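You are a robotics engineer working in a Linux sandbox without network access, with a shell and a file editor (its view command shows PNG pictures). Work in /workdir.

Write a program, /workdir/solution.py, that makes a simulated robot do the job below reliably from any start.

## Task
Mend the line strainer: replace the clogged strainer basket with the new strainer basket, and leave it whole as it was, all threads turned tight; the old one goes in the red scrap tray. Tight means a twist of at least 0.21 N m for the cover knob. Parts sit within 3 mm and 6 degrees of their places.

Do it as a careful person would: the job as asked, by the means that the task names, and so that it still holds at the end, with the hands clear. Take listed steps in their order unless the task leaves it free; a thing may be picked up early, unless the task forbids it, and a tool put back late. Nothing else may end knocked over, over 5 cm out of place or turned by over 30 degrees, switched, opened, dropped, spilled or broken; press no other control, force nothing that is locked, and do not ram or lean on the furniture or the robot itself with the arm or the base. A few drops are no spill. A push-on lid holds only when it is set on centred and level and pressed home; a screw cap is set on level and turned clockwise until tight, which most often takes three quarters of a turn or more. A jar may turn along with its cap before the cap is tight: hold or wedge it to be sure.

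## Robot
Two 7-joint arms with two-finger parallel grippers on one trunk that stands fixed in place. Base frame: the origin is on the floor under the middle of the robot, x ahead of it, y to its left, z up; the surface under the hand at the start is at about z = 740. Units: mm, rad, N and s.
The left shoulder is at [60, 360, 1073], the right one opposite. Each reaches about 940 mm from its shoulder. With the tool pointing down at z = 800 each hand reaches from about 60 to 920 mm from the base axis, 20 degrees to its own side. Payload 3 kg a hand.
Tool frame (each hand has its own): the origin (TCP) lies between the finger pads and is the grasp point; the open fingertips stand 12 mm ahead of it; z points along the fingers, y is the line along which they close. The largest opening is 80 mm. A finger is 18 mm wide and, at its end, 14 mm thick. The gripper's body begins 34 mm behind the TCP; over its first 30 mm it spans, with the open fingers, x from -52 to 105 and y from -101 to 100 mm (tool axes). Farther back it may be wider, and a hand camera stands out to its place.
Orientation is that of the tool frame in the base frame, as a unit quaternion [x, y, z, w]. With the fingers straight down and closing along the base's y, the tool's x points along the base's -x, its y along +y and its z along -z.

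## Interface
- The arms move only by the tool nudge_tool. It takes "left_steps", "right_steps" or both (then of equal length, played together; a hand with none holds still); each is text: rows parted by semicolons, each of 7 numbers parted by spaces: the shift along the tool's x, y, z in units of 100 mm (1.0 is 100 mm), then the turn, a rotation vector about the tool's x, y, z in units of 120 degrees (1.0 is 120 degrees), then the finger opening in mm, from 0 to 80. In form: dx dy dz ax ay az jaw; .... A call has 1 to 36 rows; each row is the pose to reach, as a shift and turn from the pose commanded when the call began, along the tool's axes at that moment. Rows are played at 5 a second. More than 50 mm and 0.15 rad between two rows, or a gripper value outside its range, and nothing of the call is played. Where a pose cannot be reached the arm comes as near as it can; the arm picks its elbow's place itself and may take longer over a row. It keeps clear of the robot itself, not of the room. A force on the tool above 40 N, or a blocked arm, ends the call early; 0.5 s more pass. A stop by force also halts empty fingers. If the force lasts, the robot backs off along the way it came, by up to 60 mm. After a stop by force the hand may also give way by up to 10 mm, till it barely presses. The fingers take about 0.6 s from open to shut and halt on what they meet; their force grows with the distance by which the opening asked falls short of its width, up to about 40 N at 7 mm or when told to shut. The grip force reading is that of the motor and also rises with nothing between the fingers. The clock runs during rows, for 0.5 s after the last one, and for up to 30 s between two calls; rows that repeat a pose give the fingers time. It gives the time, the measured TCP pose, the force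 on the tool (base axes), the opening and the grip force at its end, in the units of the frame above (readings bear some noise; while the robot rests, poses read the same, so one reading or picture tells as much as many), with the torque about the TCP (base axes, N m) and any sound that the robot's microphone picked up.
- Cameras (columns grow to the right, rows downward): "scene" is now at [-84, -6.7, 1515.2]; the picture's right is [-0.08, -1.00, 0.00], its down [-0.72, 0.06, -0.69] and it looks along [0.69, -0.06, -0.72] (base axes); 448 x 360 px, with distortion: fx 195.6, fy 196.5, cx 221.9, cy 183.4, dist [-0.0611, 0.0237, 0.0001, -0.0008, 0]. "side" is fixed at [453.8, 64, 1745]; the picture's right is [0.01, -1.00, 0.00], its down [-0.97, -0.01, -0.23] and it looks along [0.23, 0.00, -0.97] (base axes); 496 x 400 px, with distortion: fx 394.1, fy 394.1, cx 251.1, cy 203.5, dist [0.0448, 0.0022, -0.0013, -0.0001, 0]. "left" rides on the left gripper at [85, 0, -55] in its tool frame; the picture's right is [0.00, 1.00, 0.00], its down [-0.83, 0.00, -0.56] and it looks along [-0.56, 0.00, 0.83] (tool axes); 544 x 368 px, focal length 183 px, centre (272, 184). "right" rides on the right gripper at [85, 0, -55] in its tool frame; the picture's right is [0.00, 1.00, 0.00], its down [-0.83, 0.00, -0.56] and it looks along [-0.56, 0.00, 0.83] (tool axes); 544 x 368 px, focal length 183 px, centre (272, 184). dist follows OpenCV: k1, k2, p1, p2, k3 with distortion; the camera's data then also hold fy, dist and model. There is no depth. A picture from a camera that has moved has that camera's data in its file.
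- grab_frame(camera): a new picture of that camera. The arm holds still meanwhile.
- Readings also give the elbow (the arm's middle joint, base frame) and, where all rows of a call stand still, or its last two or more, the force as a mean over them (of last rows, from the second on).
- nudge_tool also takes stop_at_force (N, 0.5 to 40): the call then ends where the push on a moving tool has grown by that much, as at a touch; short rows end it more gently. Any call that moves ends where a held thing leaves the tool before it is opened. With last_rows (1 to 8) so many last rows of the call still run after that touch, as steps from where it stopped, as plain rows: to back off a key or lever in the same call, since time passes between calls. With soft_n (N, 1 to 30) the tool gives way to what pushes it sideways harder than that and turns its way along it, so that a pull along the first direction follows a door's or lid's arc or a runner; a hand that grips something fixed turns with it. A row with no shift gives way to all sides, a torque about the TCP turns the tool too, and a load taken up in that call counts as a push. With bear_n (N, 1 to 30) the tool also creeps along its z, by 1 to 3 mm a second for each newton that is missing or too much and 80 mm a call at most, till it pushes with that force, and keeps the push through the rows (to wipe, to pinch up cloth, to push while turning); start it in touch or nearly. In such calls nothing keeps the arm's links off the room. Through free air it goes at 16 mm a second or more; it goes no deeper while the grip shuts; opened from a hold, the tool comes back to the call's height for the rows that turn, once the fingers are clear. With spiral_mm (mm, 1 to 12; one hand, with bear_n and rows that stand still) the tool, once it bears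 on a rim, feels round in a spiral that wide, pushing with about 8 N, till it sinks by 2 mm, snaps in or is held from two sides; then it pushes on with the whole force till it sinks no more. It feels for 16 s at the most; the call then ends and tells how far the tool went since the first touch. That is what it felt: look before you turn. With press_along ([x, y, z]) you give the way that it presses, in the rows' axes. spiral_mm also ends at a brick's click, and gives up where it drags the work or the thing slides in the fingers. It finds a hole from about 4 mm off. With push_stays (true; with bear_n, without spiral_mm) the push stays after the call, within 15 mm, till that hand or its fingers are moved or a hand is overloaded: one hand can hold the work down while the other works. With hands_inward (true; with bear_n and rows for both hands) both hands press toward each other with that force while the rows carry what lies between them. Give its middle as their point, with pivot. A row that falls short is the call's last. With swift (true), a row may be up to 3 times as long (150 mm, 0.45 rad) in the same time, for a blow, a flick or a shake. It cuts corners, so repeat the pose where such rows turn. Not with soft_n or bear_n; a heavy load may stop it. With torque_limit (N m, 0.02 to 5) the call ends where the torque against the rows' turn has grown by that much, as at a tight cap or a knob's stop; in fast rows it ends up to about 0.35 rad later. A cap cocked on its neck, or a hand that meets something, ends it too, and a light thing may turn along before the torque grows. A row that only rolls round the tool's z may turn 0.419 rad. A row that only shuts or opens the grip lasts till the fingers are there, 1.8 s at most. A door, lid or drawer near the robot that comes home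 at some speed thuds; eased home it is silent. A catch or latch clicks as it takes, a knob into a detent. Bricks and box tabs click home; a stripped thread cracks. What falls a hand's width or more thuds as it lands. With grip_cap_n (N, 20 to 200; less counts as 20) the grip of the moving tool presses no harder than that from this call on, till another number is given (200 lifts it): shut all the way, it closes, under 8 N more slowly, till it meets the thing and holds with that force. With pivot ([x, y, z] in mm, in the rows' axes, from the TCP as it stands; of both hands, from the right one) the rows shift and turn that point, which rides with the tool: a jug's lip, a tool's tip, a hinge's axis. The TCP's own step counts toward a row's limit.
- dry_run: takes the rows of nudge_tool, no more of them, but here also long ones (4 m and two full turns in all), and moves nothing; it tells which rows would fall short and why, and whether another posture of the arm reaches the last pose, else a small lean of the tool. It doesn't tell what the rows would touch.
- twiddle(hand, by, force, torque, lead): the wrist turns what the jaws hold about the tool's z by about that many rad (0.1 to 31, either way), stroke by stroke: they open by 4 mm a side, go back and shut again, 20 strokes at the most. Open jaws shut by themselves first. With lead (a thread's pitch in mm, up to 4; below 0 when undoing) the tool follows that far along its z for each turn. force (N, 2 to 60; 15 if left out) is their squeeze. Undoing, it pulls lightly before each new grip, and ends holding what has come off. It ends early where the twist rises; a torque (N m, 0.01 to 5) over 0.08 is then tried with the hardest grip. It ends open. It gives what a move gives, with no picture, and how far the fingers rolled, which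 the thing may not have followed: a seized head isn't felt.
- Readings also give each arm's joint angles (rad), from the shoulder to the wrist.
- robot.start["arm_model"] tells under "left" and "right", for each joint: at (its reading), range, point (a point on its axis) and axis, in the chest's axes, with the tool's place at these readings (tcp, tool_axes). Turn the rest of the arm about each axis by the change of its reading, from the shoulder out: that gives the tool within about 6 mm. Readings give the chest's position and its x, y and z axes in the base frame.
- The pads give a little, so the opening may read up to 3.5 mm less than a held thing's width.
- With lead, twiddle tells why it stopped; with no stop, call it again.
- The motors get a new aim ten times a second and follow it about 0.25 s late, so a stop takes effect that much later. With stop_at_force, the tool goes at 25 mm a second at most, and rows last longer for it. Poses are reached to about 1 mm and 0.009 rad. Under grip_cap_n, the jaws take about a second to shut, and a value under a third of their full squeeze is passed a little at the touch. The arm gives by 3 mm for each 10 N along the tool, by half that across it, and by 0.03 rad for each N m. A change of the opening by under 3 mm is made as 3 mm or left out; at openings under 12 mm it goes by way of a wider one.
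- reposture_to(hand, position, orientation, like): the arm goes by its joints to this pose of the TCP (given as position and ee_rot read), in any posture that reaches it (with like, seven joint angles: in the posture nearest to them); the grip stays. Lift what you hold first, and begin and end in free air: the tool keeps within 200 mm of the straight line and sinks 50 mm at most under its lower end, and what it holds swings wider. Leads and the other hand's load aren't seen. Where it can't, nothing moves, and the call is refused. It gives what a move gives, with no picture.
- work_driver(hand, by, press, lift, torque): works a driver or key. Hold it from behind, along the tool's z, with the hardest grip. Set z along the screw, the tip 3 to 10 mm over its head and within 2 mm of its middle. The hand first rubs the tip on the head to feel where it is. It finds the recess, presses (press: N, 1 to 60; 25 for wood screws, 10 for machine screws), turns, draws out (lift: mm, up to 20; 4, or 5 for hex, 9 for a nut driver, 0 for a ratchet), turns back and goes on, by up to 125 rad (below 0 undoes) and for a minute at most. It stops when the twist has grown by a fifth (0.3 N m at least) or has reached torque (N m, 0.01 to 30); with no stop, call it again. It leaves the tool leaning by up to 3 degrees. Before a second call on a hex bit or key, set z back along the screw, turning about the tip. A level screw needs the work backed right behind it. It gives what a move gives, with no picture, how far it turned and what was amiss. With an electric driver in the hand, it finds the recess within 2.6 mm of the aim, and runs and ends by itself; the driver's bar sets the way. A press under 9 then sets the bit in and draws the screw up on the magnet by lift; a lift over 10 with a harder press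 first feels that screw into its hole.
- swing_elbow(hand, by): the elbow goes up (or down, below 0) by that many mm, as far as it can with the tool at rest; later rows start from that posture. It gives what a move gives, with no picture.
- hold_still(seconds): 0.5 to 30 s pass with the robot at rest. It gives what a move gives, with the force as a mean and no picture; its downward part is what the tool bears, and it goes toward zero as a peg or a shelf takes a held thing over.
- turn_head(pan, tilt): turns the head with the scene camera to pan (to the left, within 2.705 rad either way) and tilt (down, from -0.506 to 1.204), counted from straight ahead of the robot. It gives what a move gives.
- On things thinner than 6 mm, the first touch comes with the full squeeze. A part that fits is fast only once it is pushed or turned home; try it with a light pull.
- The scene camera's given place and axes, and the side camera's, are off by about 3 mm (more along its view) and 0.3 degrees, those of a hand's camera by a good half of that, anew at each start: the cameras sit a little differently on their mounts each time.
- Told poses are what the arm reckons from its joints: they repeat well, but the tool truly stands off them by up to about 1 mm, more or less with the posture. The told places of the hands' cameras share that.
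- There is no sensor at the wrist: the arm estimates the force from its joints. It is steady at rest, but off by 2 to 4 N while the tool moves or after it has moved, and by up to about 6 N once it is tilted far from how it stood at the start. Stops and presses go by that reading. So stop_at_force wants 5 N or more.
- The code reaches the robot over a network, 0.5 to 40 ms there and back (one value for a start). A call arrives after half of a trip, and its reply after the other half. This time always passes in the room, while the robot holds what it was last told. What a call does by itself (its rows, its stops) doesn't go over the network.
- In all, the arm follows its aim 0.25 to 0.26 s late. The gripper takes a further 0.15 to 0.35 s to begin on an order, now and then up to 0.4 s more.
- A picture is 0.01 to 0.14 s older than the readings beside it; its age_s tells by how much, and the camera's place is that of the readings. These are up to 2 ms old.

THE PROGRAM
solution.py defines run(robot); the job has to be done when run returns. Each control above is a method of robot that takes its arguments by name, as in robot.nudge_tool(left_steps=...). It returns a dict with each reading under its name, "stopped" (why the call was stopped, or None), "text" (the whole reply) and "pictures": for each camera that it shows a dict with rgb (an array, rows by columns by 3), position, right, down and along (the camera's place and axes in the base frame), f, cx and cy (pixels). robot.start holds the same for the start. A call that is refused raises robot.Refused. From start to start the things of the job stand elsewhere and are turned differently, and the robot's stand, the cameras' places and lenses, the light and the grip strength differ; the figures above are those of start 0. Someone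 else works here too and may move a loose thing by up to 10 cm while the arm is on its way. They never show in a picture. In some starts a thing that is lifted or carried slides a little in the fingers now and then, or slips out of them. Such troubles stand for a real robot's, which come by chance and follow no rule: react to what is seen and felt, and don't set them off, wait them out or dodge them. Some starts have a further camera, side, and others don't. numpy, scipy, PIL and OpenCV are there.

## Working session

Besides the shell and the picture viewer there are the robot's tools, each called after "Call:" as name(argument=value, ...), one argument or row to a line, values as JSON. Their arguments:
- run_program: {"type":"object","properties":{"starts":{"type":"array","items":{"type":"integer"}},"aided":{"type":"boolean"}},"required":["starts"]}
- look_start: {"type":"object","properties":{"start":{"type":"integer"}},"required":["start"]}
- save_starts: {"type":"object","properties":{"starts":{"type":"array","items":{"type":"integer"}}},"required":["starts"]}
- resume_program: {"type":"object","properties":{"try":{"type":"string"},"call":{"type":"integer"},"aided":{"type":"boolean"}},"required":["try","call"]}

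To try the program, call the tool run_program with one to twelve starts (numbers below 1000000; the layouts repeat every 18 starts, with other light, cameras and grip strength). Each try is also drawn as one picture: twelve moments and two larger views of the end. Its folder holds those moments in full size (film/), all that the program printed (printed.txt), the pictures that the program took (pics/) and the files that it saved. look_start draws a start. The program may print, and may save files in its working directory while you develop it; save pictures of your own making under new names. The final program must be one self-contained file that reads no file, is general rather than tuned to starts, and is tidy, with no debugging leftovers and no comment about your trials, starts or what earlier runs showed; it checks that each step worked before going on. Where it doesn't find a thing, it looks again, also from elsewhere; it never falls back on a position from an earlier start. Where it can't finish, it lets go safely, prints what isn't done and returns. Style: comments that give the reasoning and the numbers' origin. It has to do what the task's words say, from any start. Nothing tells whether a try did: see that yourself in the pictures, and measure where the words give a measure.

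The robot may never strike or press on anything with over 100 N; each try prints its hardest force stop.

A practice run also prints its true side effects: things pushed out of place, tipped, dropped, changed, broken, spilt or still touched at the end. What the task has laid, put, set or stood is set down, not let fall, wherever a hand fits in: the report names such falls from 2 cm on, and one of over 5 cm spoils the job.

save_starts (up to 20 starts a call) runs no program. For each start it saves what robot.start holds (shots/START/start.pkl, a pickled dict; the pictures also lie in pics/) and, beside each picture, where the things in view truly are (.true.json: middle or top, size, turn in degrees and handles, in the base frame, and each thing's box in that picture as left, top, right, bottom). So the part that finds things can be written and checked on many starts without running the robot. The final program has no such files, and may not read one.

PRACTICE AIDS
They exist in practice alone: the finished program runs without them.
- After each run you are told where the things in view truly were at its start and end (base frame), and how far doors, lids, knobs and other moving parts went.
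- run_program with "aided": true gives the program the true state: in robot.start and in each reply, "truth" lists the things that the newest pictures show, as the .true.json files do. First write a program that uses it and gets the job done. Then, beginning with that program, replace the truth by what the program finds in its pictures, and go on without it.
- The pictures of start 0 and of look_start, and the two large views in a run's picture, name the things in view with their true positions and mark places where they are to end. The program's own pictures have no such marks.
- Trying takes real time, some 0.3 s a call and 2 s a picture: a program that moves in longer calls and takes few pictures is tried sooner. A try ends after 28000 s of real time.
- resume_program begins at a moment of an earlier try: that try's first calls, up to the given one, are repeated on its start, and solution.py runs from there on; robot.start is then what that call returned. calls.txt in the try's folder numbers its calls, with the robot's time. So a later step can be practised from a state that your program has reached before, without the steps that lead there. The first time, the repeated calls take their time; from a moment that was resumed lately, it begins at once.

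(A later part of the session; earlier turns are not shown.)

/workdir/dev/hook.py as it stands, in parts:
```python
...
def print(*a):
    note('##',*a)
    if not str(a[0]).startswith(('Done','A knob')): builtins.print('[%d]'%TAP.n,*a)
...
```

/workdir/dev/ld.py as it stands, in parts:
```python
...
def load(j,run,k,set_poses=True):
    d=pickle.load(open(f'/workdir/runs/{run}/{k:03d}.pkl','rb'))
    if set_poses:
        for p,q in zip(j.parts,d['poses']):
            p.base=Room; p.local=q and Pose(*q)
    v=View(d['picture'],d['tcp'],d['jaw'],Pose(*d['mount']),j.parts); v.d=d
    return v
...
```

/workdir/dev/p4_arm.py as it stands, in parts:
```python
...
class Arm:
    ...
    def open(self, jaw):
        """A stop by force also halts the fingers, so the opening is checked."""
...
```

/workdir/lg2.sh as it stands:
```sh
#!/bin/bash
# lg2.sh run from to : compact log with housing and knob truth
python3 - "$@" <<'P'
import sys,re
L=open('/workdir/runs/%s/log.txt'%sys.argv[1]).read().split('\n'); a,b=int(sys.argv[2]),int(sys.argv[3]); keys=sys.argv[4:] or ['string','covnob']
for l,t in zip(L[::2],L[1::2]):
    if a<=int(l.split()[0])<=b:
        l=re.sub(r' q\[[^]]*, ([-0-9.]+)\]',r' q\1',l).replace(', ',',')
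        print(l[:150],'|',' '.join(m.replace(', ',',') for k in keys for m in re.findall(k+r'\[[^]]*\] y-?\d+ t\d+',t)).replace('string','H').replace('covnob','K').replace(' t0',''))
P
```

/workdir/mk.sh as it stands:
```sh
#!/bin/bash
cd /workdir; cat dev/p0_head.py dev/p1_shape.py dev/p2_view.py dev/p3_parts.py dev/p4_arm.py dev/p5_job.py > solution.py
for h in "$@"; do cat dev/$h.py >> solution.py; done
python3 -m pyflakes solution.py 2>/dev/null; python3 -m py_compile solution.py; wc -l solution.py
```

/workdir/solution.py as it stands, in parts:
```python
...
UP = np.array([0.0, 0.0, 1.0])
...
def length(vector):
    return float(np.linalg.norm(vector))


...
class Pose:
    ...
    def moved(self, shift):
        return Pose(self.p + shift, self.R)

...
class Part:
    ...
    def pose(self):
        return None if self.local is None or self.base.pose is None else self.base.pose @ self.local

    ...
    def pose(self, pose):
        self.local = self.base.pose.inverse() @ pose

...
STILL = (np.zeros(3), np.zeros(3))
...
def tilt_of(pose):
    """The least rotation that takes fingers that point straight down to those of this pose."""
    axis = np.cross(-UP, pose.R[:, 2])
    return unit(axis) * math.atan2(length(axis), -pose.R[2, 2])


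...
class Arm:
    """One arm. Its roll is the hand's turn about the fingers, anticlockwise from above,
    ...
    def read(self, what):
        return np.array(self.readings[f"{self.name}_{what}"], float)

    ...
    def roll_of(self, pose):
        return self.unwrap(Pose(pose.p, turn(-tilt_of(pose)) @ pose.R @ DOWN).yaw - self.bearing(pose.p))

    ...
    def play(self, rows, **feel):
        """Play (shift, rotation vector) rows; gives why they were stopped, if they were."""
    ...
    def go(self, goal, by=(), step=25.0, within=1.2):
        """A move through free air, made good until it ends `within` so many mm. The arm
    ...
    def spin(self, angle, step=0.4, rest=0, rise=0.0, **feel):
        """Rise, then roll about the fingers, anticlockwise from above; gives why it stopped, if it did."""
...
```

Call:
run_program(
  starts=[100,101,102,103,104,105],
)

```text
start 100: the program ran to its end; ended at 832 s after 429 calls; force stops 0; side effects: none; picture: runs/021_start100/film.png
truly, at the start (base frame, mm): new strainer basket middle [703.0, 274.0, 789.0], turned 92.0 degrees; strainer cover middle [720.0, 50.0, 853.0], turned -90.0 degrees; cover knob middle [720.0, 108.0, 852.0], turned -90.0 degrees; cover knob middle [720.0, -8.0, 852.0], turned -90.0 degrees; red scrap tray top [633.0, -167.0, 744.0], turned -85.0 degrees; red scrap tray middle [633.0, -167.0, 755.0], turned -85.0 degrees; strainer housing middle [720.0, 50.0, 799.0], turned -90.0 degrees
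truly, at the end (base frame, mm): new strainer basket middle [719.0, 50.0, 811.0], turned 76.0 degrees; strainer cover middle [719.0, 49.0, 853.0], turned -91.0 degrees; cover knob middle [720.0, 107.0, 852.0], turned 142.0 degrees; cover knob middle [719.0, -9.0, 852.0], turned -166.0 degrees; clogged strainer basket middle [632.0, -167.0, 793.0], turned -100.0 degrees; red scrap tray top [633.0, -167.0, 744.0], turned -85.0 degrees; red scrap tray middle [633.0, -167.0, 755.0], turned -85.0 degrees
Trying again: the knob slipped out of the fingers
Done: take off the first knob
Done: take off the second knob
Done: take off the cover
Done: put the clogged basket in the scrap tray
Done: put the new basket in the housing
Done: put the cover back
A knob is tight at 0.32 N m.
Done: screw the second knob tight
A knob is tight at 0.34 N m.
Done: screw the first knob tight
Done: see that the clogged basket is still in the tray

start 101: the program ran to its end; ended at 790 s after 400 calls; force stops 0; side effects: none; picture: runs/021_start101/film.png
truly, at the start (base frame, mm): new strainer basket middle [588.0, 53.0, 789.0], turned 5.0 degrees; strainer cover middle [720.0, 50.0, 853.0], turned -90.0 degrees; cover knob middle [720.0, 108.0, 852.0], turned -90.0 degrees; cover knob middle [720.0, -8.0, 852.0], turned -90.0 degrees; red scrap tray top [708.0, -135.0, 744.0], turned -96.0 degrees; red scrap tray middle [708.0, -135.0, 755.0], turned -96.0 degrees; strainer housing middle [720.0, 50.0, 799.0], turned -90.0 degrees
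truly, at the end (base frame, mm): new strainer basket middle [718.0, 50.0, 811.0], turned -10.0 degrees; strainer cover middle [720.0, 49.0, 853.0], turned -91.0 degrees; cover knob middle [720.0, 108.0, 852.0], turned -151.0 degrees; cover knob middle [719.0, -8.0, 852.0], turned -179.0 degrees; clogged strainer basket middle [707.0, -136.0, 793.0], turned -96.0 degrees; red scrap tray top [708.0, -135.0, 744.0], turned -96.0 degrees
Done: take off the first knob
Done: take off the second knob
Done: take off the cover
Done: put the clogged basket in the scrap tray
Done: put the new basket in the housing
Done: put the cover back
A knob is tight at 0.38 N m.
Done: screw the second knob tight
A knob is tight at 0.34 N m.
Done: screw the first knob tight
Done: see that the clogged basket is still in the tray

start 102: the program ran to its end; ended at 692 s after 316 calls; force stops 0; side effects: none; picture: runs/021_start102/film.png
truly, at the start (base frame, mm): new strainer basket middle [649.0, 59.0, 789.0], turned -154.0 degrees; strainer cover middle [770.0, 100.0, 853.0], turned -90.0 degrees; cover knob middle [770.0, 158.0, 852.0], turned -90.0 degrees; cover knob middle [770.0, 42.0, 852.0], turned -90.0 degrees; red scrap tray top [854.0, -129.0, 744.0], turned -101.0 degrees; strainer housing middle [770.0, 100.0, 799.0], turned -90.0 degrees; red scrap tray middle [854.0, -129.0, 755.0], turned -101.0 degrees
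truly, at the end (base frame, mm): new strainer basket middle [769.0, 99.0, 811.0], turned -139.0 degrees; strainer cover middle [771.0, 100.0, 853.0], turned -90.0 degrees; cover knob middle [770.0, 240.0, 749.0], turned -153.0 degrees; cover knob middle [770.0, 42.0, 858.0], turned -124.0 degrees; clogged strainer basket middle [852.0, -129.0, 793.0], turned -103.0 degrees; red scrap tray top [854.0, -129.0, 744.0], turned -101.0 degrees
Done: take off the first knob
Done: take off the second knob
Done: take off the cover
Trying again: the clogged basket slipped out of the fingers
Done: put the clogged basket in the scrap tray
Done: put the new basket in the housing
Done: put the cover back
Trying again: the right arm falls 7 mm short
Trying again: the right arm falls 38 mm short
Trying again: the right arm falls 36 mm short
Trying again: the right arm falls 30 mm short
Trying again: the right arm falls 37 mm short
Trying again: the right arm falls 27 mm short
Trying again: the right arm falls 30 mm short
Trying again: the right arm falls 30 mm short
Trying again: the right arm falls 36 mm short
Trying again: the right arm falls 38 mm short
Giving up: it didn't work in 10 tries. Not done: screw the second knob tight; screw the first knob tight; see that the clogged basket is still in the tray.

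start 103: the program ran to its end; ended at 815 s after 438 calls; force stops 0; side effects: none; picture: runs/021_start103/film.png
truly, at the start (base frame, mm): new strainer basket middle [823.0, 193.0, 789.0], turned -37.0 degrees; strainer cover middle [770.0, 0.0, 853.0], turned -90.0 degrees; cover knob middle [770.0, 58.0, 852.0], turned -90.0 degrees; cover knob middle [770.0, -58.0, 852.0], turned -90.0 degrees; red scrap tray top [763.0, -234.0, 744.0], turned -125.0 degrees; strainer housing middle [770.0, 0.0, 799.0], turned -90.0 degrees; red scrap tray middle [763.0, -234.0, 755.0], turned -125.0 degrees
truly, at the end (base frame, mm): new strainer basket middle [769.0, 0.0, 811.0], turned -53.0 degrees; strainer cover middle [770.0, -1.0, 853.0], turned -92.0 degrees; cover knob middle [771.0, 57.0, 852.0], turned -164.0 degrees; cover knob middle [768.0, -59.0, 852.0], turned -178.0 degrees; clogged strainer basket middle [762.0, -235.0, 793.0], turned -110.0 degrees; red scrap tray top [763.0, -234.0, 744.0], turned -125.0 degrees; red scrap tray middle [763.0, -234.0, 755.0], turned -125.0 degrees
Done: take off the first knob
Done: take off the second knob
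Done: take off the cover
Done: put the clogged basket in the scrap tray
Done: put the new basket in the housing
Done: put the cover back
A knob is tight at 0.66 N m.
Done: screw the second knob tight
A knob is tight at 0.46 N m.
Done: screw the first knob tight
Done: see that the clogged basket is still in the tray

start 104: the program ran to its end; ended at 746 s after 403 calls; force stops 0; side effects: none; picture: runs/021_start104/film.png
truly, at the start (base frame, mm): new strainer basket middle [680.0, 279.0, 789.0], turned 127.0 degrees; strainer cover middle [720.0, 150.0, 853.0], turned -90.0 degrees; cover knob middle [720.0, 208.0, 852.0], turned -90.0 degrees; cover knob middle [720.0, 92.0, 852.0], turned -90.0 degrees; red scrap tray top [689.0, -63.0, 744.0], turned -117.0 degrees; red scrap tray middle [689.0, -63.0, 755.0], turned -117.0 degrees; strainer housing middle [720.0, 150.0, 799.0], turned -90.0 degrees
truly, at the end (base frame, mm): new strainer basket middle [717.0, 151.0, 811.0], turned 111.0 degrees; strainer cover middle [717.0, 150.0, 853.0], turned -91.0 degrees; cover knob middle [718.0, 209.0, 852.0], turned -177.0 degrees; cover knob middle [717.0, 93.0, 852.0], turned -156.0 degrees; clogged strainer basket middle [686.0, -61.0, 793.0], turned -101.0 degrees; red scrap tray top [689.0, -63.0, 744.0], turned -117.0 degrees; strainer housing middle [717.0, 151.0, 799.0], turned -91.0 degrees
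Done: take off the first knob
Done: take off the second knob
Done: take off the cover
Done: put the clogged basket in the scrap tray
Done: put the new basket in the housing
Done: put the cover back
A knob is tight at 0.32 N m.
Done: screw the second knob tight
A knob is tight at 0.35 N m.
Done: screw the first knob tight
Done: see that the clogged basket is still in the tray

start 105: the program ran to its end; ended at 849 s after 441 calls; force stops 0; side effects: none; picture: runs/021_start105/film.png
truly, at the start (base frame, mm): new strainer basket middle [618.0, 11.0, 789.0], turned -114.0 degrees; strainer cover middle [720.0, 0.0, 853.0], turned -90.0 degrees; cover knob middle [720.0, 58.0, 852.0], turned -90.0 degrees; cover knob middle [720.0, -58.0, 852.0], turned -90.0 degrees; red scrap tray top [717.0, -204.0, 744.0], turned -72.0 degrees; red scrap tray middle [717.0, -204.0, 755.0], turned -72.0 degrees; strainer housing middle [720.0, 0.0, 799.0], turned -90.0 degrees
truly, at the end (base frame, mm): new strainer basket middle [720.0, 0.0, 811.0], turned -114.0 degrees; strainer cover middle [720.0, 0.0, 853.0], turned -90.0 degrees; cover knob middle [720.0, 58.0, 852.0], turned -160.0 degrees; cover knob middle [720.0, -58.0, 852.0], turned -165.0 degrees; clogged strainer basket middle [715.0, -206.0, 793.0], turned -103.0 degrees; red scrap tray top [717.0, -204.0, 744.0], turned -72.0 degrees; red scrap tray middle [717.0, -204.0, 755.0], turned -72.0 degrees
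Done: take off the first knob
Done: take off the second knob
Done: take off the cover
Done: put the clogged basket in the scrap tray
Done: put the new basket in the housing
Done: put the cover back
A knob is tight at 0.33 N m.
Done: screw the second knob tight
A knob is tight at 0.35 N m.
Done: screw the first knob tight
Done: see that the clogged basket is still in the tray
```

```bash
cd /workdir && ls runs/021_start102; sed -n 225,262p runs/021_start102/calls.txt | cut -c1-150 | paste - - | column -t | cut -c1-150; ./mk.sh hook
```

```text
calls.txt
film
film.png
pics
printed.txt
solution.py
1490 solution.pybash: column: command not found
```

Call:
run_program(
  starts=[102,103],
  aided=true,
)

```text
start 102: the program ran to its end; ended at 675 s after 277 calls; force stops 0; side effects: none; picture: runs/022_start102/film.png
truly, at the start (base frame, mm): new strainer basket middle [649.0, 59.0, 789.0], turned -154.0 degrees; strainer cover middle [770.0, 100.0, 853.0], turned -90.0 degrees; cover knob middle [770.0, 158.0, 852.0], turned -90.0 degrees; cover knob middle [770.0, 42.0, 852.0], turned -90.0 degrees; red scrap tray top [854.0, -129.0, 744.0], turned -101.0 degrees; strainer housing middle [770.0, 100.0, 799.0], turned -90.0 degrees; red scrap tray middle [854.0, -129.0, 755.0], turned -101.0 degrees
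truly, at the end (base frame, mm): new strainer basket middle [649.0, 59.0, 789.0], turned -154.0 degrees; strainer cover middle [791.0, 109.0, 853.0], turned -61.0 degrees; cover knob middle [711.0, 229.0, 749.0], turned 172.0 degrees; cover knob middle [819.0, 58.0, 852.0], turned -61.0 degrees; red scrap tray top [854.0, -129.0, 744.0], turned -101.0 degrees
[60] Trying again: the knob slipped out of the fingers
[82] Trying again: the left hand was stopped while it turned: stopped in row 13 (left hand): the held thing left the tool; the commanded pose is now the measured one
[125] Trying again: the left hand was stopped while it turned: stopped in row 4 (left hand): the held thing left the tool; the commanded pose is now the measured one
[211] Trying again: the left arm falls 13 mm short
[218] Trying again: the left arm falls 36 mm short
[225] Trying again: the left arm falls 35 mm short
[232] Trying again: the left arm falls 36 mm short
[239] Trying again: the left arm falls 36 mm short
[246] Trying again: the left arm falls 30 mm short
[253] Trying again: the left arm falls 33 mm short
[260] Trying again: the left arm falls 44 mm short
[267] Trying again: the left arm falls 29 mm short
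[274] Trying again: the left arm falls 36 mm short
[274] Giving up: it didn't work in 10 tries. Not done: take off the second knob; take off the cover; put the clogged basket in the scrap tray; put the new basket in the housing; put the cover back; screw the second knob tight; screw the first knob tight; see that the clogged basket is still in the tray.

start 103: the program ran to its end; ended at 808 s after 441 calls; force stops 0; side effects: none; picture: runs/022_start103/film.png
truly, at the start (base frame, mm): new strainer basket middle [823.0, 193.0, 789.0], turned -37.0 degrees; strainer cover middle [770.0, 0.0, 853.0], turned -90.0 degrees; cover knob middle [770.0, 58.0, 852.0], turned -90.0 degrees; cover knob middle [770.0, -58.0, 852.0], turned -90.0 degrees; red scrap tray top [763.0, -234.0, 744.0], turned -125.0 degrees; strainer housing middle [770.0, 0.0, 799.0], turned -90.0 degrees; red scrap tray middle [763.0, -234.0, 755.0], turned -125.0 degrees
truly, at the end (base frame, mm): new strainer basket middle [769.0, 0.0, 811.0], turned -52.0 degrees; strainer cover middle [769.0, -1.0, 853.0], turned -90.0 degrees; cover knob middle [770.0, 58.0, 852.0], turned -168.0 degrees; cover knob middle [769.0, -58.0, 852.0], turned -175.0 degrees; clogged strainer basket middle [762.0, -234.0, 793.0], turned -113.0 degrees; red scrap tray top [763.0, -234.0, 744.0], turned -125.0 degrees; red scrap tray middle [763.0, -234.0, 755.0], turned -125.0 degrees
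```

```bash
cd /workdir && cut -c1-200 runs/022_start102/out.txt | head -60; ./lg2.sh 022_start102 74 84 strver covnob
```

```text
[0 t0]   search scrap tray pic 0 s0.76 f96 [ 856.9 -130.9  740. ] y79.4 t0.0 err [ 2.9 -1.9 -0.5] truetilt 0 3s
[0 t0]   search housing pic 0 s0.61 f275 [771.9  99.6 740. ] y90.1 t0.0 err [ 1.9 -0.4  6. ] truetilt 0 25s
[0 t0]   search leaflet pic 0 s0.60 f96 [1011.2  225.   740. ] y95.0 t0.0  1s
[0 t0]   search new basket pic 0 s0.66 f125 [650.5  58.6 740. ] y0.0 t0.0 err [ 1.5 -0.4  0.7] truetilt 0 1s
[6 t44]   accept housing pic 2 True s0.75 f810 [770.1  99.8 740. ] y90.1 t0.0 err [ 0.1 -0.2 -0.2] truetilt 0
[6 t44]   accept knob pic 2 True s0.90 f123 [769.9 157.5 842.6] y90.1 t0.0 err [-0.1 -0.5 -0.7] truetilt 0
[53 t139]   accept housing pic 4 True s0.79 f860 [770.1  99.9 740. ] y90.0 t0.0 err [ 0.1 -0.1 -0.2] truetilt 0
[53 t139]   accept knob pic 4 True s0.81 f118 [770.2 157.4 848.7] y86.7 t0.0 err [ 0.2 -0.6 -0.6] truetilt 0
[53 t139]  route knob left lean 0->0 roll -0.0->-0.7 h 15.0 to [770.1 239.9 740. ] y56.7 t0.0 2.4s
[55 t145]   accept housing pic 5 True s0.79 f370 [770.2  99.9 740. ] y90.0 t0.0 err [ 0.2 -0.1 -0.2] truetilt 0
[55 t145]   accept knob pic 5 True s0.90 f65 [770.2 157.5 848.7] y86.7 t0.0 err [ 0.2 -0.5 -0.6] truetilt 0
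[60 t153] ## Trying again: the knob slipped out of the fingers
[67 t166]   search knob pic 7 s0.85 f80 [770.1 158.  849.5] y0.0 t0.0 err [ 0.1 -0.   0.2] truetilt 0 31s
[71 t208]   search knob pic 9 s0.85 f92 [770.2 157.7 848.9] y88.0 t0.0 err [ 0.2 -0.3 -0.4] truetilt 0 2s
[71 t208]   accept knob pic 9 True s0.85 f92 [770.2 157.7 848.9] y88.0 t0.0 err [ 0.2 -0.3 -0.4] truetilt 0
[76 t224]   accept housing pic 11 True s0.76 f819 [770.1  99.8 740. ] y90.0 t0.0 err [ 0.1 -0.2 -0.2] truetilt 0
[76 t224]   accept knob pic 11 True s0.85 f120 [770.2 157.6 848.8] y88.0 t0.0 err [ 0.2 -0.4 -0.5] truetilt 0
[82 t235] ## Trying again: the left hand was stopped while it turned: stopped in row 13 (left hand): the held thing left the tool; the commanded pose is now the measured one
[89 t250]   accept housing pic 13 False s0.12 f131 [769.1 101.1 740. ] y90.0 t0.0 err [-30.9  -2.9  -0.2] truetilt 0
[94 t264]   search housing pic 15 s0.68 f511 [799.4 103.6 740. ] y95.7 t0.0 err [-0.6 -0.4  6. ] truetilt 0 10s
[98 t286]   search housing pic 17 s0.71 f576 [800.3 103.9 740. ] y95.8 t0.0 err [ 0.3 -0.1  6. ] truetilt 0 1s
[98 t286]   accept housing pic 17 True s0.71 f576 [800.3 103.9 740. ] y95.8 t0.0 err [ 0.3 -0.1 -0.2] truetilt 0
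[103 t301]   accept housing pic 19 True s0.79 f849 [800.  103.9 740. ] y96.0 t0.0 err [ 0.  -0.1 -0.2] truetilt 0
[103 t301]   accept knob pic 19 True s0.89 f127 [794.1 161.4 848.7] y89.9 t0.0 err [ 0.1 -0.6 -0.6] truetilt 0
[125 t340] ## Trying again: the left hand was stopped while it turned: stopped in row 4 (left hand): the held thing left the tool; the commanded pose is now the measured one
[132 t357]   accept housing pic 21 False s0.30 f326 [791.3 108.6 740. ] y96.3 t0.0 err [ 0.3 -0.4 -0.2] truetilt 0
[137 t371]   search housing pic 23 s0.67 f493 [791.8 108.2 740. ] y118.9 t0.0 err [ 0.8 -0.8  6. ] truetilt 0 10s
[141 t393]   search housing pic 25 s0.72 f584 [791.3 108.4 740. ] y118.9 t0.0 err [ 0.3 -0.6  6. ] truetilt 0 1s
[141 t393]   accept housing pic 25 True s0.72 f584 [791.3 108.4 740. ] y118.9 t0.0 err [ 0.3 -0.6 -0.2] truetilt 0
[146 t408]   accept housing pic 27 True s0.71 f738 [791.1 108.8 740. ] y118.9 t0.0 err [ 0.1 -0.2 -0.2] truetilt 0
[146 t408]   accept knob pic 27 True s0.93 f145 [763.  159.4 848.3] y118.9 t0.0 err [ 0.  -0.6 -1. ] truetilt 0
[193 t504]   accept housing pic 29 True s0.69 f672 [790.8 108.7 740. ] y119.0 t0.0 err [-0.2 -0.3 -0.2] truetilt 0
[193 t504]   accept knob pic 29 True s0.89 f129 [762.6 159.2 848.8] y112.6 t0.0 err [-0.4 -0.8 -0.5] truetilt 0
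[193 t504]  route knob left lean 0->0 roll -0.1->0.1 h 15.0 to [710.8 228.7 740. ] y127.6 t0.0 1.8s
[195 t509]   accept housing pic 30 True s0.68 f217 [791.1 108.5 740. ] y118.9 t0.0 err [ 0.1 -0.5 -0.2] truetilt 0
[195 t509]   accept knob pic 30 True s0.85 f61 [762.8 159.3 848.8] y112.5 t0.0 err [-0.2 -0.7 -0.5] truetilt 0
[202 t520]   grip knob pic 31 d [ 0.2 -0.  -0.4] rot [-0.1 -0.7  0. ] err [ 0.6  0.3 -0.9] truetilt 0
[204 t524]   let go knob off [-0.  -0.1 -0.4] F [0.  1.8 0.1]
[207 t528]   accept knob pic 32 True s1.00 f61 [710.9 228.6 740. ] y127.6 t0.0 err [-0.1 -0.4 -0.3] truetilt 0
[207 t528] ## Done: take off the first knob
[211 t532] ## Trying again: the left arm falls 13 mm short
[218 t547] ## Trying again: the left arm falls 36 mm short
[225 t562] ## Trying again: the left arm falls 35 mm short
[232 t577] ## Trying again: the left arm falls 36 mm short
[239 t591] ## Trying again: the left arm falls 36 mm short
[246 t607] ## Trying again: the left arm falls 30 mm short
[253 t622] ## Trying again: the left arm falls 33 mm short
[260 t637] ## Trying again: the left arm falls 44 mm short
[267 t652] ## Trying again: the left arm falls 29 mm short
[274 t667] ## Trying again: the left arm falls 36 mm short
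[274 t667] ## Giving up: it didn't work in 10 tries. Not done: take off the second knob; take off the cover; put the clogged basket in the scrap tray; put the new basket in the housing; put the cover 
75 t224.0 l r29  p[770.3,158.1,902.7] F[-0.8,1.5,-0.4] T[-0.22,0.01,-0.04] w40.1 q-2.91  | strver[770,100,853] y-90 K[770,158,858] y-123 K[770,42,852] y-90
77 t225.8 l r3  p[770.3,158.1,902.7] F[-0.8,1.3,-0.4] T[-0.22,-0.01,-0.05] w40.1 q-2.91  | strver[770,100,853] y-90 K[770,158,858] y-123 K[770,42,852] y-90
78 t228.2 l r9 stop=6.0 p[769.4,157.1,865.8] F[-0.4,1.9,-1.6] T[-0.22,0.05,0.12] w40.1 q-2.89  | strver[770,100,853] y-90 K[770,158,858] y-123 K[770,42,852] y-90
79 t229.3 l r3  p[769.9,157.3,872.3] F[-0.4,1.6,-0.6] T[-0.27,0.12,0.06] w40.1 q-3.24  | strver[770,100,853] y-90 K[770,158,858] y-123 K[770,42,852] y-90
80 t230.4 l r3  p[769.9,157.1,862.7] F[0.1,2.1,0.4] T[-0.33,0.16,0.07] w40.1 q-3.22  | strver[770,100,853] y-90 K[770,158,858] y-123 K[770,42,852] y-90
81 t231.4 l r1  p[770.0,157.5,862.7] F[0.3,3.2,0.3] T[-0.35,0.16,0.04] w31.3 q-3.22  | strver[770,100,853] y-90 K[770,158,858] y-123 K[770,42,852] y-90
82 t234.8 l r14  p[767.5,152.3,861.7] F[-1.8,1.0,-1.6] T[-0.12,0.16,-0.02] w0.0 q1.07 stopped in row 13 (left hand): the held thing left the tool; the | strver[800,104,853] y-84 K[794,162,858] y-120 K[806,46,852] y-84
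83 t236.8 l r7  p[767.5,153.3,930.2] F[-0.8,1.1,-1.6] T[-0.09,0.01,-0.08] w0.0 q1.08  | strver[800,104,853] y-84 K[794,162,858] y-120 K[806,46,852] y-84
```

```bash
cd /workdir && grep -E "^(7[2-9]|8[0-2]|11[5-9]|12[0-5]|20[4-9]|21[0-9]) " runs/022_start102/log.txt | cut -c1-170; echo; grep -E "^(7|8|9|10|11|12|13|14|15|16) " runs/022_start102/log.txt | cut -c1-170; python3 -c "
import pickle
s=pickle.load(open('/workdir/shots/12/start.pkl','rb'))
print(s['arm_model']['left']['range'], s['left_joint angles'], s['right_joint angles'])"
```

```text
72 t211.0 l r1  p[770.2, 157.7, 957.2] F[0.7, 1.3, -0.2] T[-0.24, 0.09, -0.04] w40.1 q[0.56, 1.3, -0.42, 1.16, -2.94] 
73 t217.6 l r30  p[770.3, 158.3, 902.8] F[-0.3, 1.9, -0.6] T[-0.25, 0.04, -0.04] w40.1 q[0.04, 1.35, -0.04, 1.02, 0.02] 
75 t224.0 l r29  p[770.3, 158.1, 902.7] F[-0.8, 1.5, -0.4] T[-0.22, 0.01, -0.04] w40.1 q[0.57, 1.33, -0.48, 1.08, -2.91] 
77 t225.8 l r3  p[770.3, 158.1, 902.7] F[-0.8, 1.3, -0.4] T[-0.22, -0.01, -0.05] w40.1 q[0.57, 1.33, -0.48, 1.08, -2.91] 
78 t228.2 l r9 stop=6.0 p[769.4, 157.1, 865.8] F[-0.4, 1.9, -1.6] T[-0.22, 0.05, 0.12] w40.1 q[0.55, 1.34, -0.51, 1.03, -2.89] 
79 t229.3 l r3  p[769.9, 157.3, 872.3] F[-0.4, 1.6, -0.6] T[-0.27, 0.12, 0.06] w40.1 q[0.61, 1.33, -0.55, 1.06, -3.24] 
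80 t230.4 l r3  p[769.9, 157.1, 862.7] F[0.1, 2.1, 0.4] T[-0.33, 0.16, 0.07] w40.1 q[0.6, 1.32, -0.56, 1.05, -3.22] 
81 t231.4 l r1  p[770.0, 157.5, 862.7] F[0.3, 3.2, 0.3] T[-0.35, 0.16, 0.04] w31.3 q[0.6, 1.32, -0.56, 1.05, -3.22] 
82 t234.8 l r14  p[767.5, 152.3, 861.7] F[-1.8, 1.0, -1.6] T[-0.12, 0.16, -0.02] w0.0 q[-0.18, 1.35, 0.17, 0.96, 1.07] stopped in row 13 (left hand): the held thing left 
115 t322.3 l r3  p[793.9, 160.3, 862.8] F[-7.2, -11.5, 4.3] T[-0.15, 0.13, 0.06] w41.1 q[0.58, 1.17, -0.55, 1.1, -3.27] 
116 t323.4 l r1  p[792.6, 158.9, 862.6] F[-7.1, -11.9, 4.4] T[-0.18, 0.19, -0.03] w30.3 q[0.58, 1.18, -0.54, 1.1, -3.26] 
117 t326.7 l r14  p[794.1, 173.9, 863.5] F[-9.5, 12.8, 8.2] T[-0.14, 0.19, -0.03] w30.3 q[-0.32, 1.2, 0.28, 1.05, 1.79] 
118 t329.2 l r1  p[794.0, 174.0, 863.5] F[0.5, 1.2, -0.3] T[-0.19, 0.13, 0.03] w39.4 q[-0.32, 1.2, 0.28, 1.05, 1.78] 
119 t332.9 l r16  p[795.6, 168.1, 867.5] F[-0.3, 0.8, -0.7] T[-0.22, 0.16, -0.04] w39.4 q[0.57, 1.17, -0.55, 1.11, -3.25] 
120 t334.1 l r3  p[795.5, 162.5, 863.6] F[2.3, 4.1, 1.1] T[-0.13, 0.07, 0.0] w39.8 q[0.58, 1.17, -0.55, 1.1, -3.25] 
121 t335.2 l r3  p[795.2, 162.3, 863.4] F[3.6, 5.6, 1.4] T[-0.11, 0.04, 0.06] w40.1 q[0.58, 1.17, -0.55, 1.1, -3.27] 
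122 t336.3 l r3  p[794.8, 162.5, 863.3] F[5.2, 7.5, 2.6] T[-0.17, 0.04, 0.01] w40.5 q[0.58, 1.18, -0.55, 1.1, -3.26] 
123 t337.5 l r3  p[794.4, 162.6, 863.3] F[7.9, 8.7, 2.2] T[-0.08, -0.03, -0.05] w40.8 q[0.58, 1.18, -0.55, 1.1, -3.26] 
124 t338.6 l r1  p[794.4, 164.5, 863.3] F[5.9, 11.3, 2.6] T[-0.01, -0.03, 0.03] w30.3 q[0.58, 1.17, -0.55, 1.11, -3.26] 
125 t340.4 l r14  p[793.7, 160.4, 861.8] F[1.8, 2.3, -0.9] T[-0.18, 0.15, -0.02] w0.0 q[0.37, 1.18, -0.34, 1.06, -1.98] stopped in row 4 (left hand): the held thing left 
204 t524.1 l r5 stop=6.0 p[710.7, 228.6, 754.6] F[0.0, 1.8, 0.1] T[-0.21, 0.08, 0.06] w31.3 q[-0.04, 1.7, 0.05, 0.64, 0.04] stopped in row 3 (left hand): the force on the
205 t525.5 l r1  p[710.7, 228.6, 754.6] F[-0.1, 1.9, 0.1] T[-0.2, 0.12, 0.02] w40.1 q[-0.04, 1.7, 0.05, 0.64, 0.04] 
206 t527.5 l r7  p[711.6, 228.6, 823.0] F[-0.2, 1.1, 0.3] T[-0.09, 0.1, -0.03] w40.1 q[-0.04, 1.74, 0.04, 0.73, 0.05] 
208 t530.2 l r11  p[811.4, 68.4, 898.4] F[-0.1, 1.2, -0.5] T[-0.08, 0.13, 0.09] w40.1 q[0.02, 0.48, -0.02, 1.4, 0.01] 
209 t530.9 l r3  p[811.5, 67.3, 897.5] F[-0.3, 1.3, -0.3] T[-0.16, 0.16, 0.17] w40.1 q[0.02, 0.48, -0.02, 1.4, 0.01] 
210 t531.7 l r3  p[811.0, 66.4, 897.0] F[-0.6, 1.6, 0.0] T[-0.32, 0.02, 0.0] w40.1 q[0.02, 0.43, -0.02, 1.42, 0.01] 
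211 t532.4 l r3  p[811.0, 66.1, 897.2] F[-0.2, 2.0, -0.1] T[-0.3, 0.14, -0.05] w40.1 q[0.02, 0.46, -0.01, 1.41, 0.01] 
212 t533.7 l r13  p[808.8, 66.9, 938.4] F[-0.3, 1.2, -0.1] T[-0.18, -0.02, -0.04] w40.1 q[0.02, 0.54, -0.01, 1.42, 0.01] 
215 t544.5 l r21  p[801.6, 73.9, 999.3] F[-0.9, 1.6, 0.4] T[-0.07, 0.06, 0.09] w40.1 q[0.3, 0.44, -0.28, 1.57, 0.06] 
216 t545.6 l r6  p[808.0, 65.6, 946.3] F[-0.3, 0.7, -0.5] T[-0.01, 0.08, -0.06] w40.1 q[0.19, 0.5, -0.18, 1.45, 0.04] 
217 t546.3 l r4  p[808.9, 65.5, 938.1] F[0.1, 1.0, -0.5] T[-0.1, 0.05, 0.05] w40.1 q[0.18, 0.4, -0.17, 1.49, 0.04] 
218 t547.1 l r4  p[809.5, 64.4, 927.1] F[0.3, 1.2, -0.2] T[-0.2, 0.18, 0.0] w40.1 q[0.15, 0.49, -0.14, 1.43, 0.03] 
219 t548.0 l r11  p[808.0, 64.8, 946.6] F[0.4, 1.6, 0.0] T[-0.16, 0.07, 0.03] w40.1 q[0.14, 0.44, -0.13, 1.48, 0.03] 

7 t45.4 l r3  p[770.3, 157.4, 902.8] F[-0.2, 2.3, -0.8] T[-0.22, 0.08, 0.09] w40.1 q[0.65, 1.32, -0.56, 1.1, -2.87] 
8 t47.9 l r10 stop=6.0 p[769.2, 156.9, 859.2] F[-0.6, 0.9, -0.2] T[-0.13, 0.06, 0.11] w40.1 q[0.62, 1.33, -0.58, 1.04, -2.86] 
9 t49.1 l r3  p[769.4, 157.1, 866.3] F[0.4, 1.2, -0.1] T[-0.16, 0.18, -0.02] w40.1 q[0.68, 1.33, -0.63, 1.06, -3.2] 
10 t50.2 l r3  p[770.0, 157.8, 856.1] F[0.9, 0.8, 0.4] T[-0.1, 0.13, -0.07] w40.1 q[0.67, 1.32, -0.63, 1.06, -3.2] 
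11 t51.3 l r1  p[769.9, 157.7, 856.1] F[0.5, 0.5, 0.7] T[-0.13, 0.19, -0.03] w30.9 q[0.67, 1.32, -0.63, 1.06, -3.2] 
12 t54.7 l r14  p[770.0, 157.8, 857.0] F[-2.1, 1.7, 2.2] T[-0.21, -0.16, -0.05] w30.9 q[-0.24, 1.35, 0.23, 0.96, 1.81] 
13 t55.8 l r1  p[770.0, 158.0, 856.0] F[-0.4, 1.5, 0.2] T[-0.19, 0.01, 0.02] w39.1 q[-0.24, 1.35, 0.23, 0.95, 1.81] 
14 t59.5 l r16  p[770.0, 157.6, 863.4] F[0.4, 2.1, -1.2] T[-0.24, -0.02, 0.08] w39.1 q[0.67, 1.33, -0.62, 1.06, -3.21] 
15 t60.6 l r3  p[769.6, 157.3, 857.2] F[0.8, 1.8, -0.9] T[-0.18, 0.17, 0.18] w39.1 q[0.66, 1.33, -0.62, 1.05, -3.2] 
16 t61.8 l r1  p[769.7, 157.5, 857.0] F[1.7, 2.9, -0.8] T[-0.31, 0.34, 0.13] w30.6 q[0.66, 1.32, -0.62, 1.06, -3.2] 
[[-2.86234, 2.86234], [-1.72788, 1.72788], [-2.86234, 2.86234], [0.10472, 3.03687], [-2.86234, 2.86234], [-0.57596, 3.12414], [-3.64774, 2.07694]] [0.0, -0.192, 0.003, 2.204, 0.0, 1.129, 0.002] [0.086, 0.084, 0.058, 1.986, -0.007, 1.072, 0.147]
```

```bash
cd /workdir && ./lg2.sh 022_start102 55 62 strver covnob | sed 's/T\[[^]]*\]//' | cut -c1-210; echo; ./lg2.sh 022_start102 104 126 strver covnob | sed 's/T\[[^]]*\]//' | cut -c1-210
```

```text
56 t146.7 l r3  p[769.9,157.6,899.2] F[-0.6,1.8,0.2]  w38.8 q-0.03  | strver[770,100,853] y-90 K[770,158,858] y-123 K[770,42,852] y-90
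57 t149.0 l r9 stop=6.0 p[770.1,157.2,863.9] F[-0.2,0.7,0.4]  w38.8 q-0.02  | strver[770,100,853] y-90 K[770,158,858] y-123 K[770,42,852] y-90
58 t150.1 l r3  p[770.1,157.1,863.9] F[0.0,0.8,0.1]  w38.8 q-0.02  | strver[770,100,853] y-90 K[770,158,858] y-123 K[770,42,852] y-90
59 t151.1 l r1  p[770.1,157.3,863.9] F[0.3,1.3,0.0]  w30.6 q-0.01  | strver[770,100,853] y-90 K[770,158,858] y-124 K[770,42,852] y-90
60 t153.0 l r6 stop=6.0 p[770.0,157.4,884.9] F[-0.4,0.6,-1.4]  w0.0 q-0.01 stopped in row 6 (left hand): the held thing left the t | strver[770,100,853] y-90 K[770,158,858] y-123 K[770,42,852] y-90
61 t154.7 l r6  p[769.8,157.7,930.1] F[-1.3,1.4,0.2]  w0.0 q-0.01  | strver[770,100,853] y-90 K[770,158,858] y-123 K[770,42,852] y-90

104 t303.0 l r3  p[794.5,162.2,902.3] F[0.2,2.3,-0.1]  w40.1 q-2.94  | strver[800,104,853] y-84 K[794,162,858] y-120 K[806,46,852] y-84
105 t305.3 l r9 stop=6.0 p[793.8,161.3,865.4] F[0.1,1.8,-0.3]  w40.1 q-2.94  | strver[800,104,853] y-84 K[794,162,858] y-120 K[806,46,852] y-84
106 t306.4 l r3  p[794.0,161.1,872.3] F[0.3,2.0,0.1]  w40.1 q-3.26  | strver[800,104,853] y-84 K[794,162,858] y-120 K[806,46,852] y-84
107 t307.6 l r3  p[794.0,161.5,862.4] F[0.6,1.5,0.1]  w40.1 q-3.26  | strver[800,104,853] y-84 K[794,162,858] y-120 K[806,46,852] y-84
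108 t308.7 l r1  p[793.8,161.6,862.4] F[-0.2,2.6,0.3]  w30.9 q-3.26  | strver[800,104,853] y-84 K[794,162,858] y-120 K[806,46,852] y-84
109 t312.0 l r14  p[794.0,168.8,862.4] F[-7.0,14.0,0.3]  w27.2 q1.79  | strver[806,96,853] y-79 K[796,153,858] y-111 K[817,39,852] y-79
110 t314.0 l r1  p[793.9,168.8,862.5] F[-1.3,0.7,-1.0]  w39.1 q1.79  | strver[806,96,853] y-79 K[796,153,858] y-111 K[817,39,852] y-79
111 t317.8 l r16  p[793.5,159.6,870.5] F[-1.2,-3.5,1.3]  w39.4 q-3.28  | strver[806,97,853] y-79 K[795,153,857] y-51 K[817,40,852] y-79
112 t318.9 l r3  p[793.7,159.6,864.4] F[-4.7,-5.7,3.7]  w40.1 q-3.26  | strver[806,97,853] y-79 K[795,153,857] y-50 K[817,40,852] y-79
113 t320.0 l r3  p[793.7,159.9,862.8] F[-4.0,-7.1,4.6]  w40.5 q-3.25  | strver[806,97,853] y-79 K[795,153,857] y-50 K[817,40,852] y-79
114 t321.1 l r3  p[793.8,160.1,862.7] F[-4.7,-8.6,4.0]  w40.5 q-3.27  | strver[806,97,853] y-79 K[795,154,857] y-51 K[817,40,852] y-79
115 t322.3 l r3  p[793.9,160.3,862.8] F[-7.2,-11.5,4.3]  w41.1 q-3.27  | strver[806,97,853] y-79 K[795,154,857] y-51 K[817,40,852] y-79
116 t323.4 l r1  p[792.6,158.9,862.6] F[-7.1,-11.9,4.4]  w30.3 q-3.26  | strver[806,99,853] y-81 K[797,156,857] y-51 K[815,42,852] y-81
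117 t326.7 l r14  p[794.1,173.9,863.5] F[-9.5,12.8,8.2]  w30.3 q1.79  | strver[808,113,853] y-76 K[795,169,858] y-100 K[823,57,852] y-76
118 t329.2 l r1  p[794.0,174.0,863.5] F[0.5,1.2,-0.3]  w39.4 q1.78  | strver[808,113,853] y-76 K[795,169,858] y-100 K[823,57,852] y-76
119 t332.9 l r16  p[795.6,168.1,867.5] F[-0.3,0.8,-0.7]  w39.4 q-3.25  | strver[808,113,853] y-76 K[795,169,858] y-100 K[823,57,852] y-76
120 t334.1 l r3  p[795.5,162.5,863.6] F[2.3,4.1,1.1]  w39.8 q-3.25  | strver[808,113,853] y-76 K[794,169,858] y-108 K[823,57,852] y-76
121 t335.2 l r3  p[795.2,162.3,863.4] F[3.6,5.6,1.4]  w40.1 q-3.27  | strver[808,113,853] y-76 K[794,169,858] y-109 K[823,57,852] y-76
122 t336.3 l r3  p[794.8,162.5,863.3] F[5.2,7.5,2.6]  w40.5 q-3.26  | strver[808,113,853] y-76 K[794,169,858] y-107 K[823,57,852] y-76
123 t337.5 l r3  p[794.4,162.6,863.3] F[7.9,8.7,2.2]  w40.8 q-3.26  | strver[808,113,853] y-76 K[794,169,858] y-106 K[823,57,852] y-76
124 t338.6 l r1  p[794.4,164.5,863.3] F[5.9,11.3,2.6]  w30.3 q-3.26  | strver[806,113,853] y-74 K[790,168,858] y-112 K[822,57,852] y-74
125 t340.4 l r14  p[793.7,160.4,861.8] F[1.8,2.3,-0.9]  w0.0 q-1.98 stopped in row 4 (left hand): the held thing left the tool; the | strver[792,109,853] y-61 K[764,160,858] y-170 K[819,58,852] y-61
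126 t342.3 l r7  p[793.0,160.0,930.0] F[-0.4,1.0,0.0]  w0.0 q-1.99  | strver[791,109,853] y-61 K[763,160,858] y-170 K[819,58,852] y-61
```

```bash
cd /workdir && sed -n 106,110p runs/022_start102/calls.txt; ./mk.sh >/dev/null; cat >> solution.py <<'E'

def run(robot):
    np.set_printoptions(precision=1,suppress=True,linewidth=200)
    import pickle
    st=pickle.load(open('/workdir/shots/12/start.pkl','rb')) if 'arm_model' not in robot.start else robot.start
    class RR:
        start=dict(st); Refused=robot.Refused; nudge_tool=robot.nudge_tool
    RR.start.update(robot.start)
    rd=dict(RR.start); arm=Arm(RR,rd,'left')
    def rep(tag):
        T=[(t['name'][-5:],np.array(t['centre']),round(t['yaw']),round(t['tilt'])) for t in rd.get('truth',[]) if 'centre' in t and t['name'] in('cover knob',)]
        print(tag,arm.pose.p,'tilt %.1f'%(57.3*length(tilt_of(arm.pose))),'roll %.2f'%arm.roll_of(arm.pose),arm.read('force'),arm.read('grip_width'),np.round(arm.read('joint angles'),2).tolist(),arm.read('elbow'),T[:1],rd.get('stopped'))
    rep('start')
    arm.go(arm.pose.moved(UP*50)); rep('up')
    for k in range(2):
        arm.spin(arm.rolls[1]-arm.roll_of(arm.pose)); rep('fwd')
        arm.play([STILL]*3); rep('rest')
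        arm.spin(arm.rolls[0]-arm.roll_of(arm.pose)); rep('back')
    for k in range(5):
        arm.spin((arm.rolls[1]-arm.rolls[0])/5); rep('piece')
E
```

```text
106 306.4 s nudge_tool
107 307.6 s nudge_tool
108 308.7 s nudge_tool
109 312.0 s nudge_tool
110 314.0 s nudge_tool
```

Call:
resume_program(
  try="022_start102",
  call=107,
  aided=true,
)

```text
start 102: the program ran to its end; ended at 330 s after 12 calls; force stops 0; side effects: none; picture: runs/023_start102/film.png
truly, at the start (base frame, mm): new strainer basket middle [649.0, 59.0, 789.0], turned -154.0 degrees; strainer cover middle [770.0, 100.0, 853.0], turned -90.0 degrees; cover knob middle [770.0, 158.0, 852.0], turned -90.0 degrees; cover knob middle [770.0, 42.0, 852.0], turned -90.0 degrees; red scrap tray top [854.0, -129.0, 744.0], turned -101.0 degrees; strainer housing middle [770.0, 100.0, 799.0], turned -90.0 degrees; red scrap tray middle [854.0, -129.0, 755.0], turned -101.0 degrees
truly, at the end (base frame, mm): new strainer basket middle [649.0, 59.0, 789.0], turned -154.0 degrees; strainer cover middle [800.0, 104.0, 853.0], turned -84.0 degrees; cover knob middle [794.0, 162.0, 858.0], turned -120.0 degrees; cover knob middle [806.0, 46.0, 852.0], turned -84.0 degrees; red scrap tray top [854.0, -129.0, 744.0], turned -101.0 degrees; strainer housing middle [800.0, 104.0, 799.0], turned -84.0 degrees; leaflet middle [1004.0, 226.0, 873.0], turned -85.0 degrees; red scrap tray middle [854.0, -129.0, 755.0], turned -101.0 degrees
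start [794.2 161.5 862.4] tilt 0.1 roll -3.49 [0.6 1.5 0.1] 40.1 [-0.09, 1.01, 0.56, 1.18, -0.54, 1.09, -3.26] [ 367.9  344.1 1181.9] [(' knob', array([794., 162., 858.]), -120, 0)] None
up [793.9 161.4 912.6] tilt 0.0 roll -3.49 [ 0.   0.9 -0.1] 40.1 [-0.1, 0.94, 0.59, 1.17, -0.51, 1.17, -3.27] [ 358.9  345.  1202. ] [(' knob', array([794., 162., 858.]), -120, 0)] None
fwd [793.6 161.1 913. ] tilt 0.6 roll 1.93 [-0.6  2.  -0.4] 40.1 [0.45, 0.87, -0.28, 1.18, 0.25, 1.12, 1.81] [ 334.   253.9 1215.9] [(' knob', array([794., 162., 858.]), -120, 0)] None
rest [793.6 161.1 913. ] tilt 0.6 roll 1.93 [-0.4  1.8 -0.2] 40.1 [0.45, 0.87, -0.28, 1.18, 0.25, 1.12, 1.81] [ 334.   253.9 1215.9] [(' knob', array([794., 162., 858.]), -120, 0)] None
back [793.9 160.2 913.2] tilt 0.1 roll -3.51 [-1.1  0.5  0.3] 40.1 [-0.11, 0.95, 0.6, 1.17, -0.52, 1.17, -3.28] [ 358.9  345.1 1203.1] [(' knob', array([794., 162., 858.]), -120, 0)] None
fwd [794.2 160.3 912.3] tilt 0.1 roll 1.94 [-1.   2.1 -1. ] 40.1 [0.45, 0.88, -0.28, 1.18, 0.24, 1.12, 1.83] [ 335.   253.2 1214.1] [(' knob', array([794., 162., 858.]), -120, 0)] None
rest [794.3 161.3 912.8] tilt 0.3 roll 1.93 [-0.8  2.4 -0.6] 40.1 [0.44, 0.88, -0.28, 1.18, 0.24, 1.12, 1.82] [ 334.8  254.  1215. ] [(' knob', array([794., 162., 858.]), -120, 0)] None
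back [793.9 161.3 912.4] tilt 0.4 roll -3.50 [-0.5  0.1 -0.8] 40.1 [-0.11, 0.95, 0.6, 1.17, -0.52, 1.17, -3.28] [ 360.1  345.9 1201.8] [(' knob', array([794., 162., 858.]), -120, 0)] None
piece [794.2 161.8 912.8] tilt 0.5 roll -2.41 [-1.   1.8 -0.2] 40.1 [-0.01, 0.9, 0.43, 1.18, -0.36, 1.13, -2.25] [ 354.   328.9 1211. ] [(' knob', array([794., 162., 858.]), -120, 0)] None
piece [794.1 161.6 913.4] tilt 0.4 roll -1.32 [-0.1  0.6 -0.4] 40.1 [0.1, 0.87, 0.25, 1.18, -0.21, 1.12, -1.23] [ 348.8  311.  1216. ] [(' knob', array([794., 162., 858.]), -120, 0)] None
piece [794.  162.  912.4] tilt 0.3 roll -0.23 [-1.   1.1 -0.6] 40.1 [0.22, 0.86, 0.07, 1.18, -0.06, 1.11, -0.21] [ 345.   292.1 1218. ] [(' knob', array([794., 162., 858.]), -120, 0)] None
piece [794.  161.1 913.2] tilt 0.3 roll 0.85 [ 0.2  2.2 -0.3] 40.1 [0.34, 0.85, -0.11, 1.19, 0.09, 1.1, 0.81] [ 339.   271.9 1219.1] [(' knob', array([794., 162., 858.]), -120, 0)] None
piece [793.7 161.3 912. ] tilt 0.4 roll 1.93 [-0.7  1.7  0.3] 40.1 [0.44, 0.88, -0.28, 1.18, 0.24, 1.12, 1.82] [ 335.   253.8 1213.9] [(' knob', array([794., 162., 858.]), -120, 0)] None
```

```bash
cd /workdir && python3 - <<'E'
s=open('solution.py').read()
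i=s.index("    rep('start')")
s=s[:i]+'''    rep('start'); arm.jaw=0
    for k in range(7):
        arm.spin((arm.rolls[1]-arm.rolls[0])/7); rep('piece')
    arm.open(39); rep('open')
    arm.play([STILL]*3); rep('rest')
'''
s=s.replace("np.round(arm.read('joint angles'),2).tolist(),arm.read('elbow'),","np.round(arm.read('torque'),2).tolist(),arm.read('finger_force'),")
open('solution.py','w').write(s)
E
```

```text
(no output)
```

Call:
resume_program(
  try="022_start102",
  call=108,
  aided=true,
)

```text
start 102: the program crashed; ended at 316 s after 7 calls; force stops 0; side effects: none; picture: runs/024_start102/film.png
truly, at the start (base frame, mm): new strainer basket middle [649.0, 59.0, 789.0], turned -154.0 degrees; strainer cover middle [770.0, 100.0, 853.0], turned -90.0 degrees; cover knob middle [770.0, 158.0, 852.0], turned -90.0 degrees; cover knob middle [770.0, 42.0, 852.0], turned -90.0 degrees; red scrap tray top [854.0, -129.0, 744.0], turned -101.0 degrees; strainer housing middle [770.0, 100.0, 799.0], turned -90.0 degrees; red scrap tray middle [854.0, -129.0, 755.0], turned -101.0 degrees
truly, at the end (base frame, mm): new strainer basket middle [649.0, 59.0, 789.0], turned -154.0 degrees; strainer cover middle [805.0, 86.0, 853.0], turned -79.0 degrees; cover knob middle [794.0, 143.0, 858.0], turned -129.0 degrees; cover knob middle [817.0, 30.0, 852.0], turned -79.0 degrees; red scrap tray top [854.0, -129.0, 744.0], turned -101.0 degrees; strainer housing middle [805.0, 86.0, 799.0], turned -79.0 degrees; leaflet middle [1004.0, 226.0, 873.0], turned -85.0 degrees; red scrap tray middle [854.0, -129.0, 755.0], turned -101.0 degrees
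start [794.  161.6 862.4] tilt 0.3 roll -3.49 [-0.2  2.6  0.3] 30.9 [-0.28, 0.29, 0.12] 35.0 [(' knob', array([794., 162., 858.]), -120, 0)] None
piece [793.8 161.6 862.4] tilt 0.3 roll -2.72 [-0.8  2.9  1.1] 31.3 [-0.25, 0.12, -0.12] 35.0 [(' knob', array([793., 162., 858.]), -116, 0)] None
piece [793.2 162.2 862.3] tilt 0.5 roll -1.94 [-4.9  4.2  0. ] 30.6 [-0.22, 0.03, -0.27] 35.0 [(' knob', array([793., 162., 858.]), -115, 0)] None
piece [792.4 161.7 861.6] tilt 0.2 roll -1.17 [-8.8  5.2 -0.4] 31.3 [-0.19, -0.07, -0.3] 34.9 [(' knob', array([793., 162., 858.]), -114, 0)] None
piece [793.7 160.3 862. ] tilt 0.2 roll -0.40 [-3.6  0.5 -0.3] 30.6 [-0.25, -0.05, -0.21] 35.0 [(' knob', array([792., 162., 858.]), -114, 0)] None
piece [794.5 162.  862.4] tilt 0.1 roll 0.37 [-0.3  2.7  0.2] 31.3 [-0.16, -0.02, -0.35] 35.0 [(' knob', array([791., 162., 858.]), -113, 0)] None
piece [793.2 164.7 862.5] tilt 0.3 roll 1.15 [-5.2  8.7  1.3] 30.6 [-0.05, 0.01, -0.01] 35.0 [(' knob', array([790., 161., 858.]), -112, 0)] None
Traceback (most recent call last):
  File "solution.py", line 1441, in run
    arm.spin((arm.rolls[1]-arm.rolls[0])/7); rep('piece')
    ~~~~~~~~^^^^^^^^^^^^^^^^^^^^^^^^^^^^^^^
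  File "solution.py", line 806, in spin
    raise Trouble(f"the {self.name} hand was stopped while it turned: {stopped}")
<run_path>.Trouble: the left hand was stopped while it turned: stopped in row 2 (left hand): the held thing left the tool; the commanded pose is now the measured one
```

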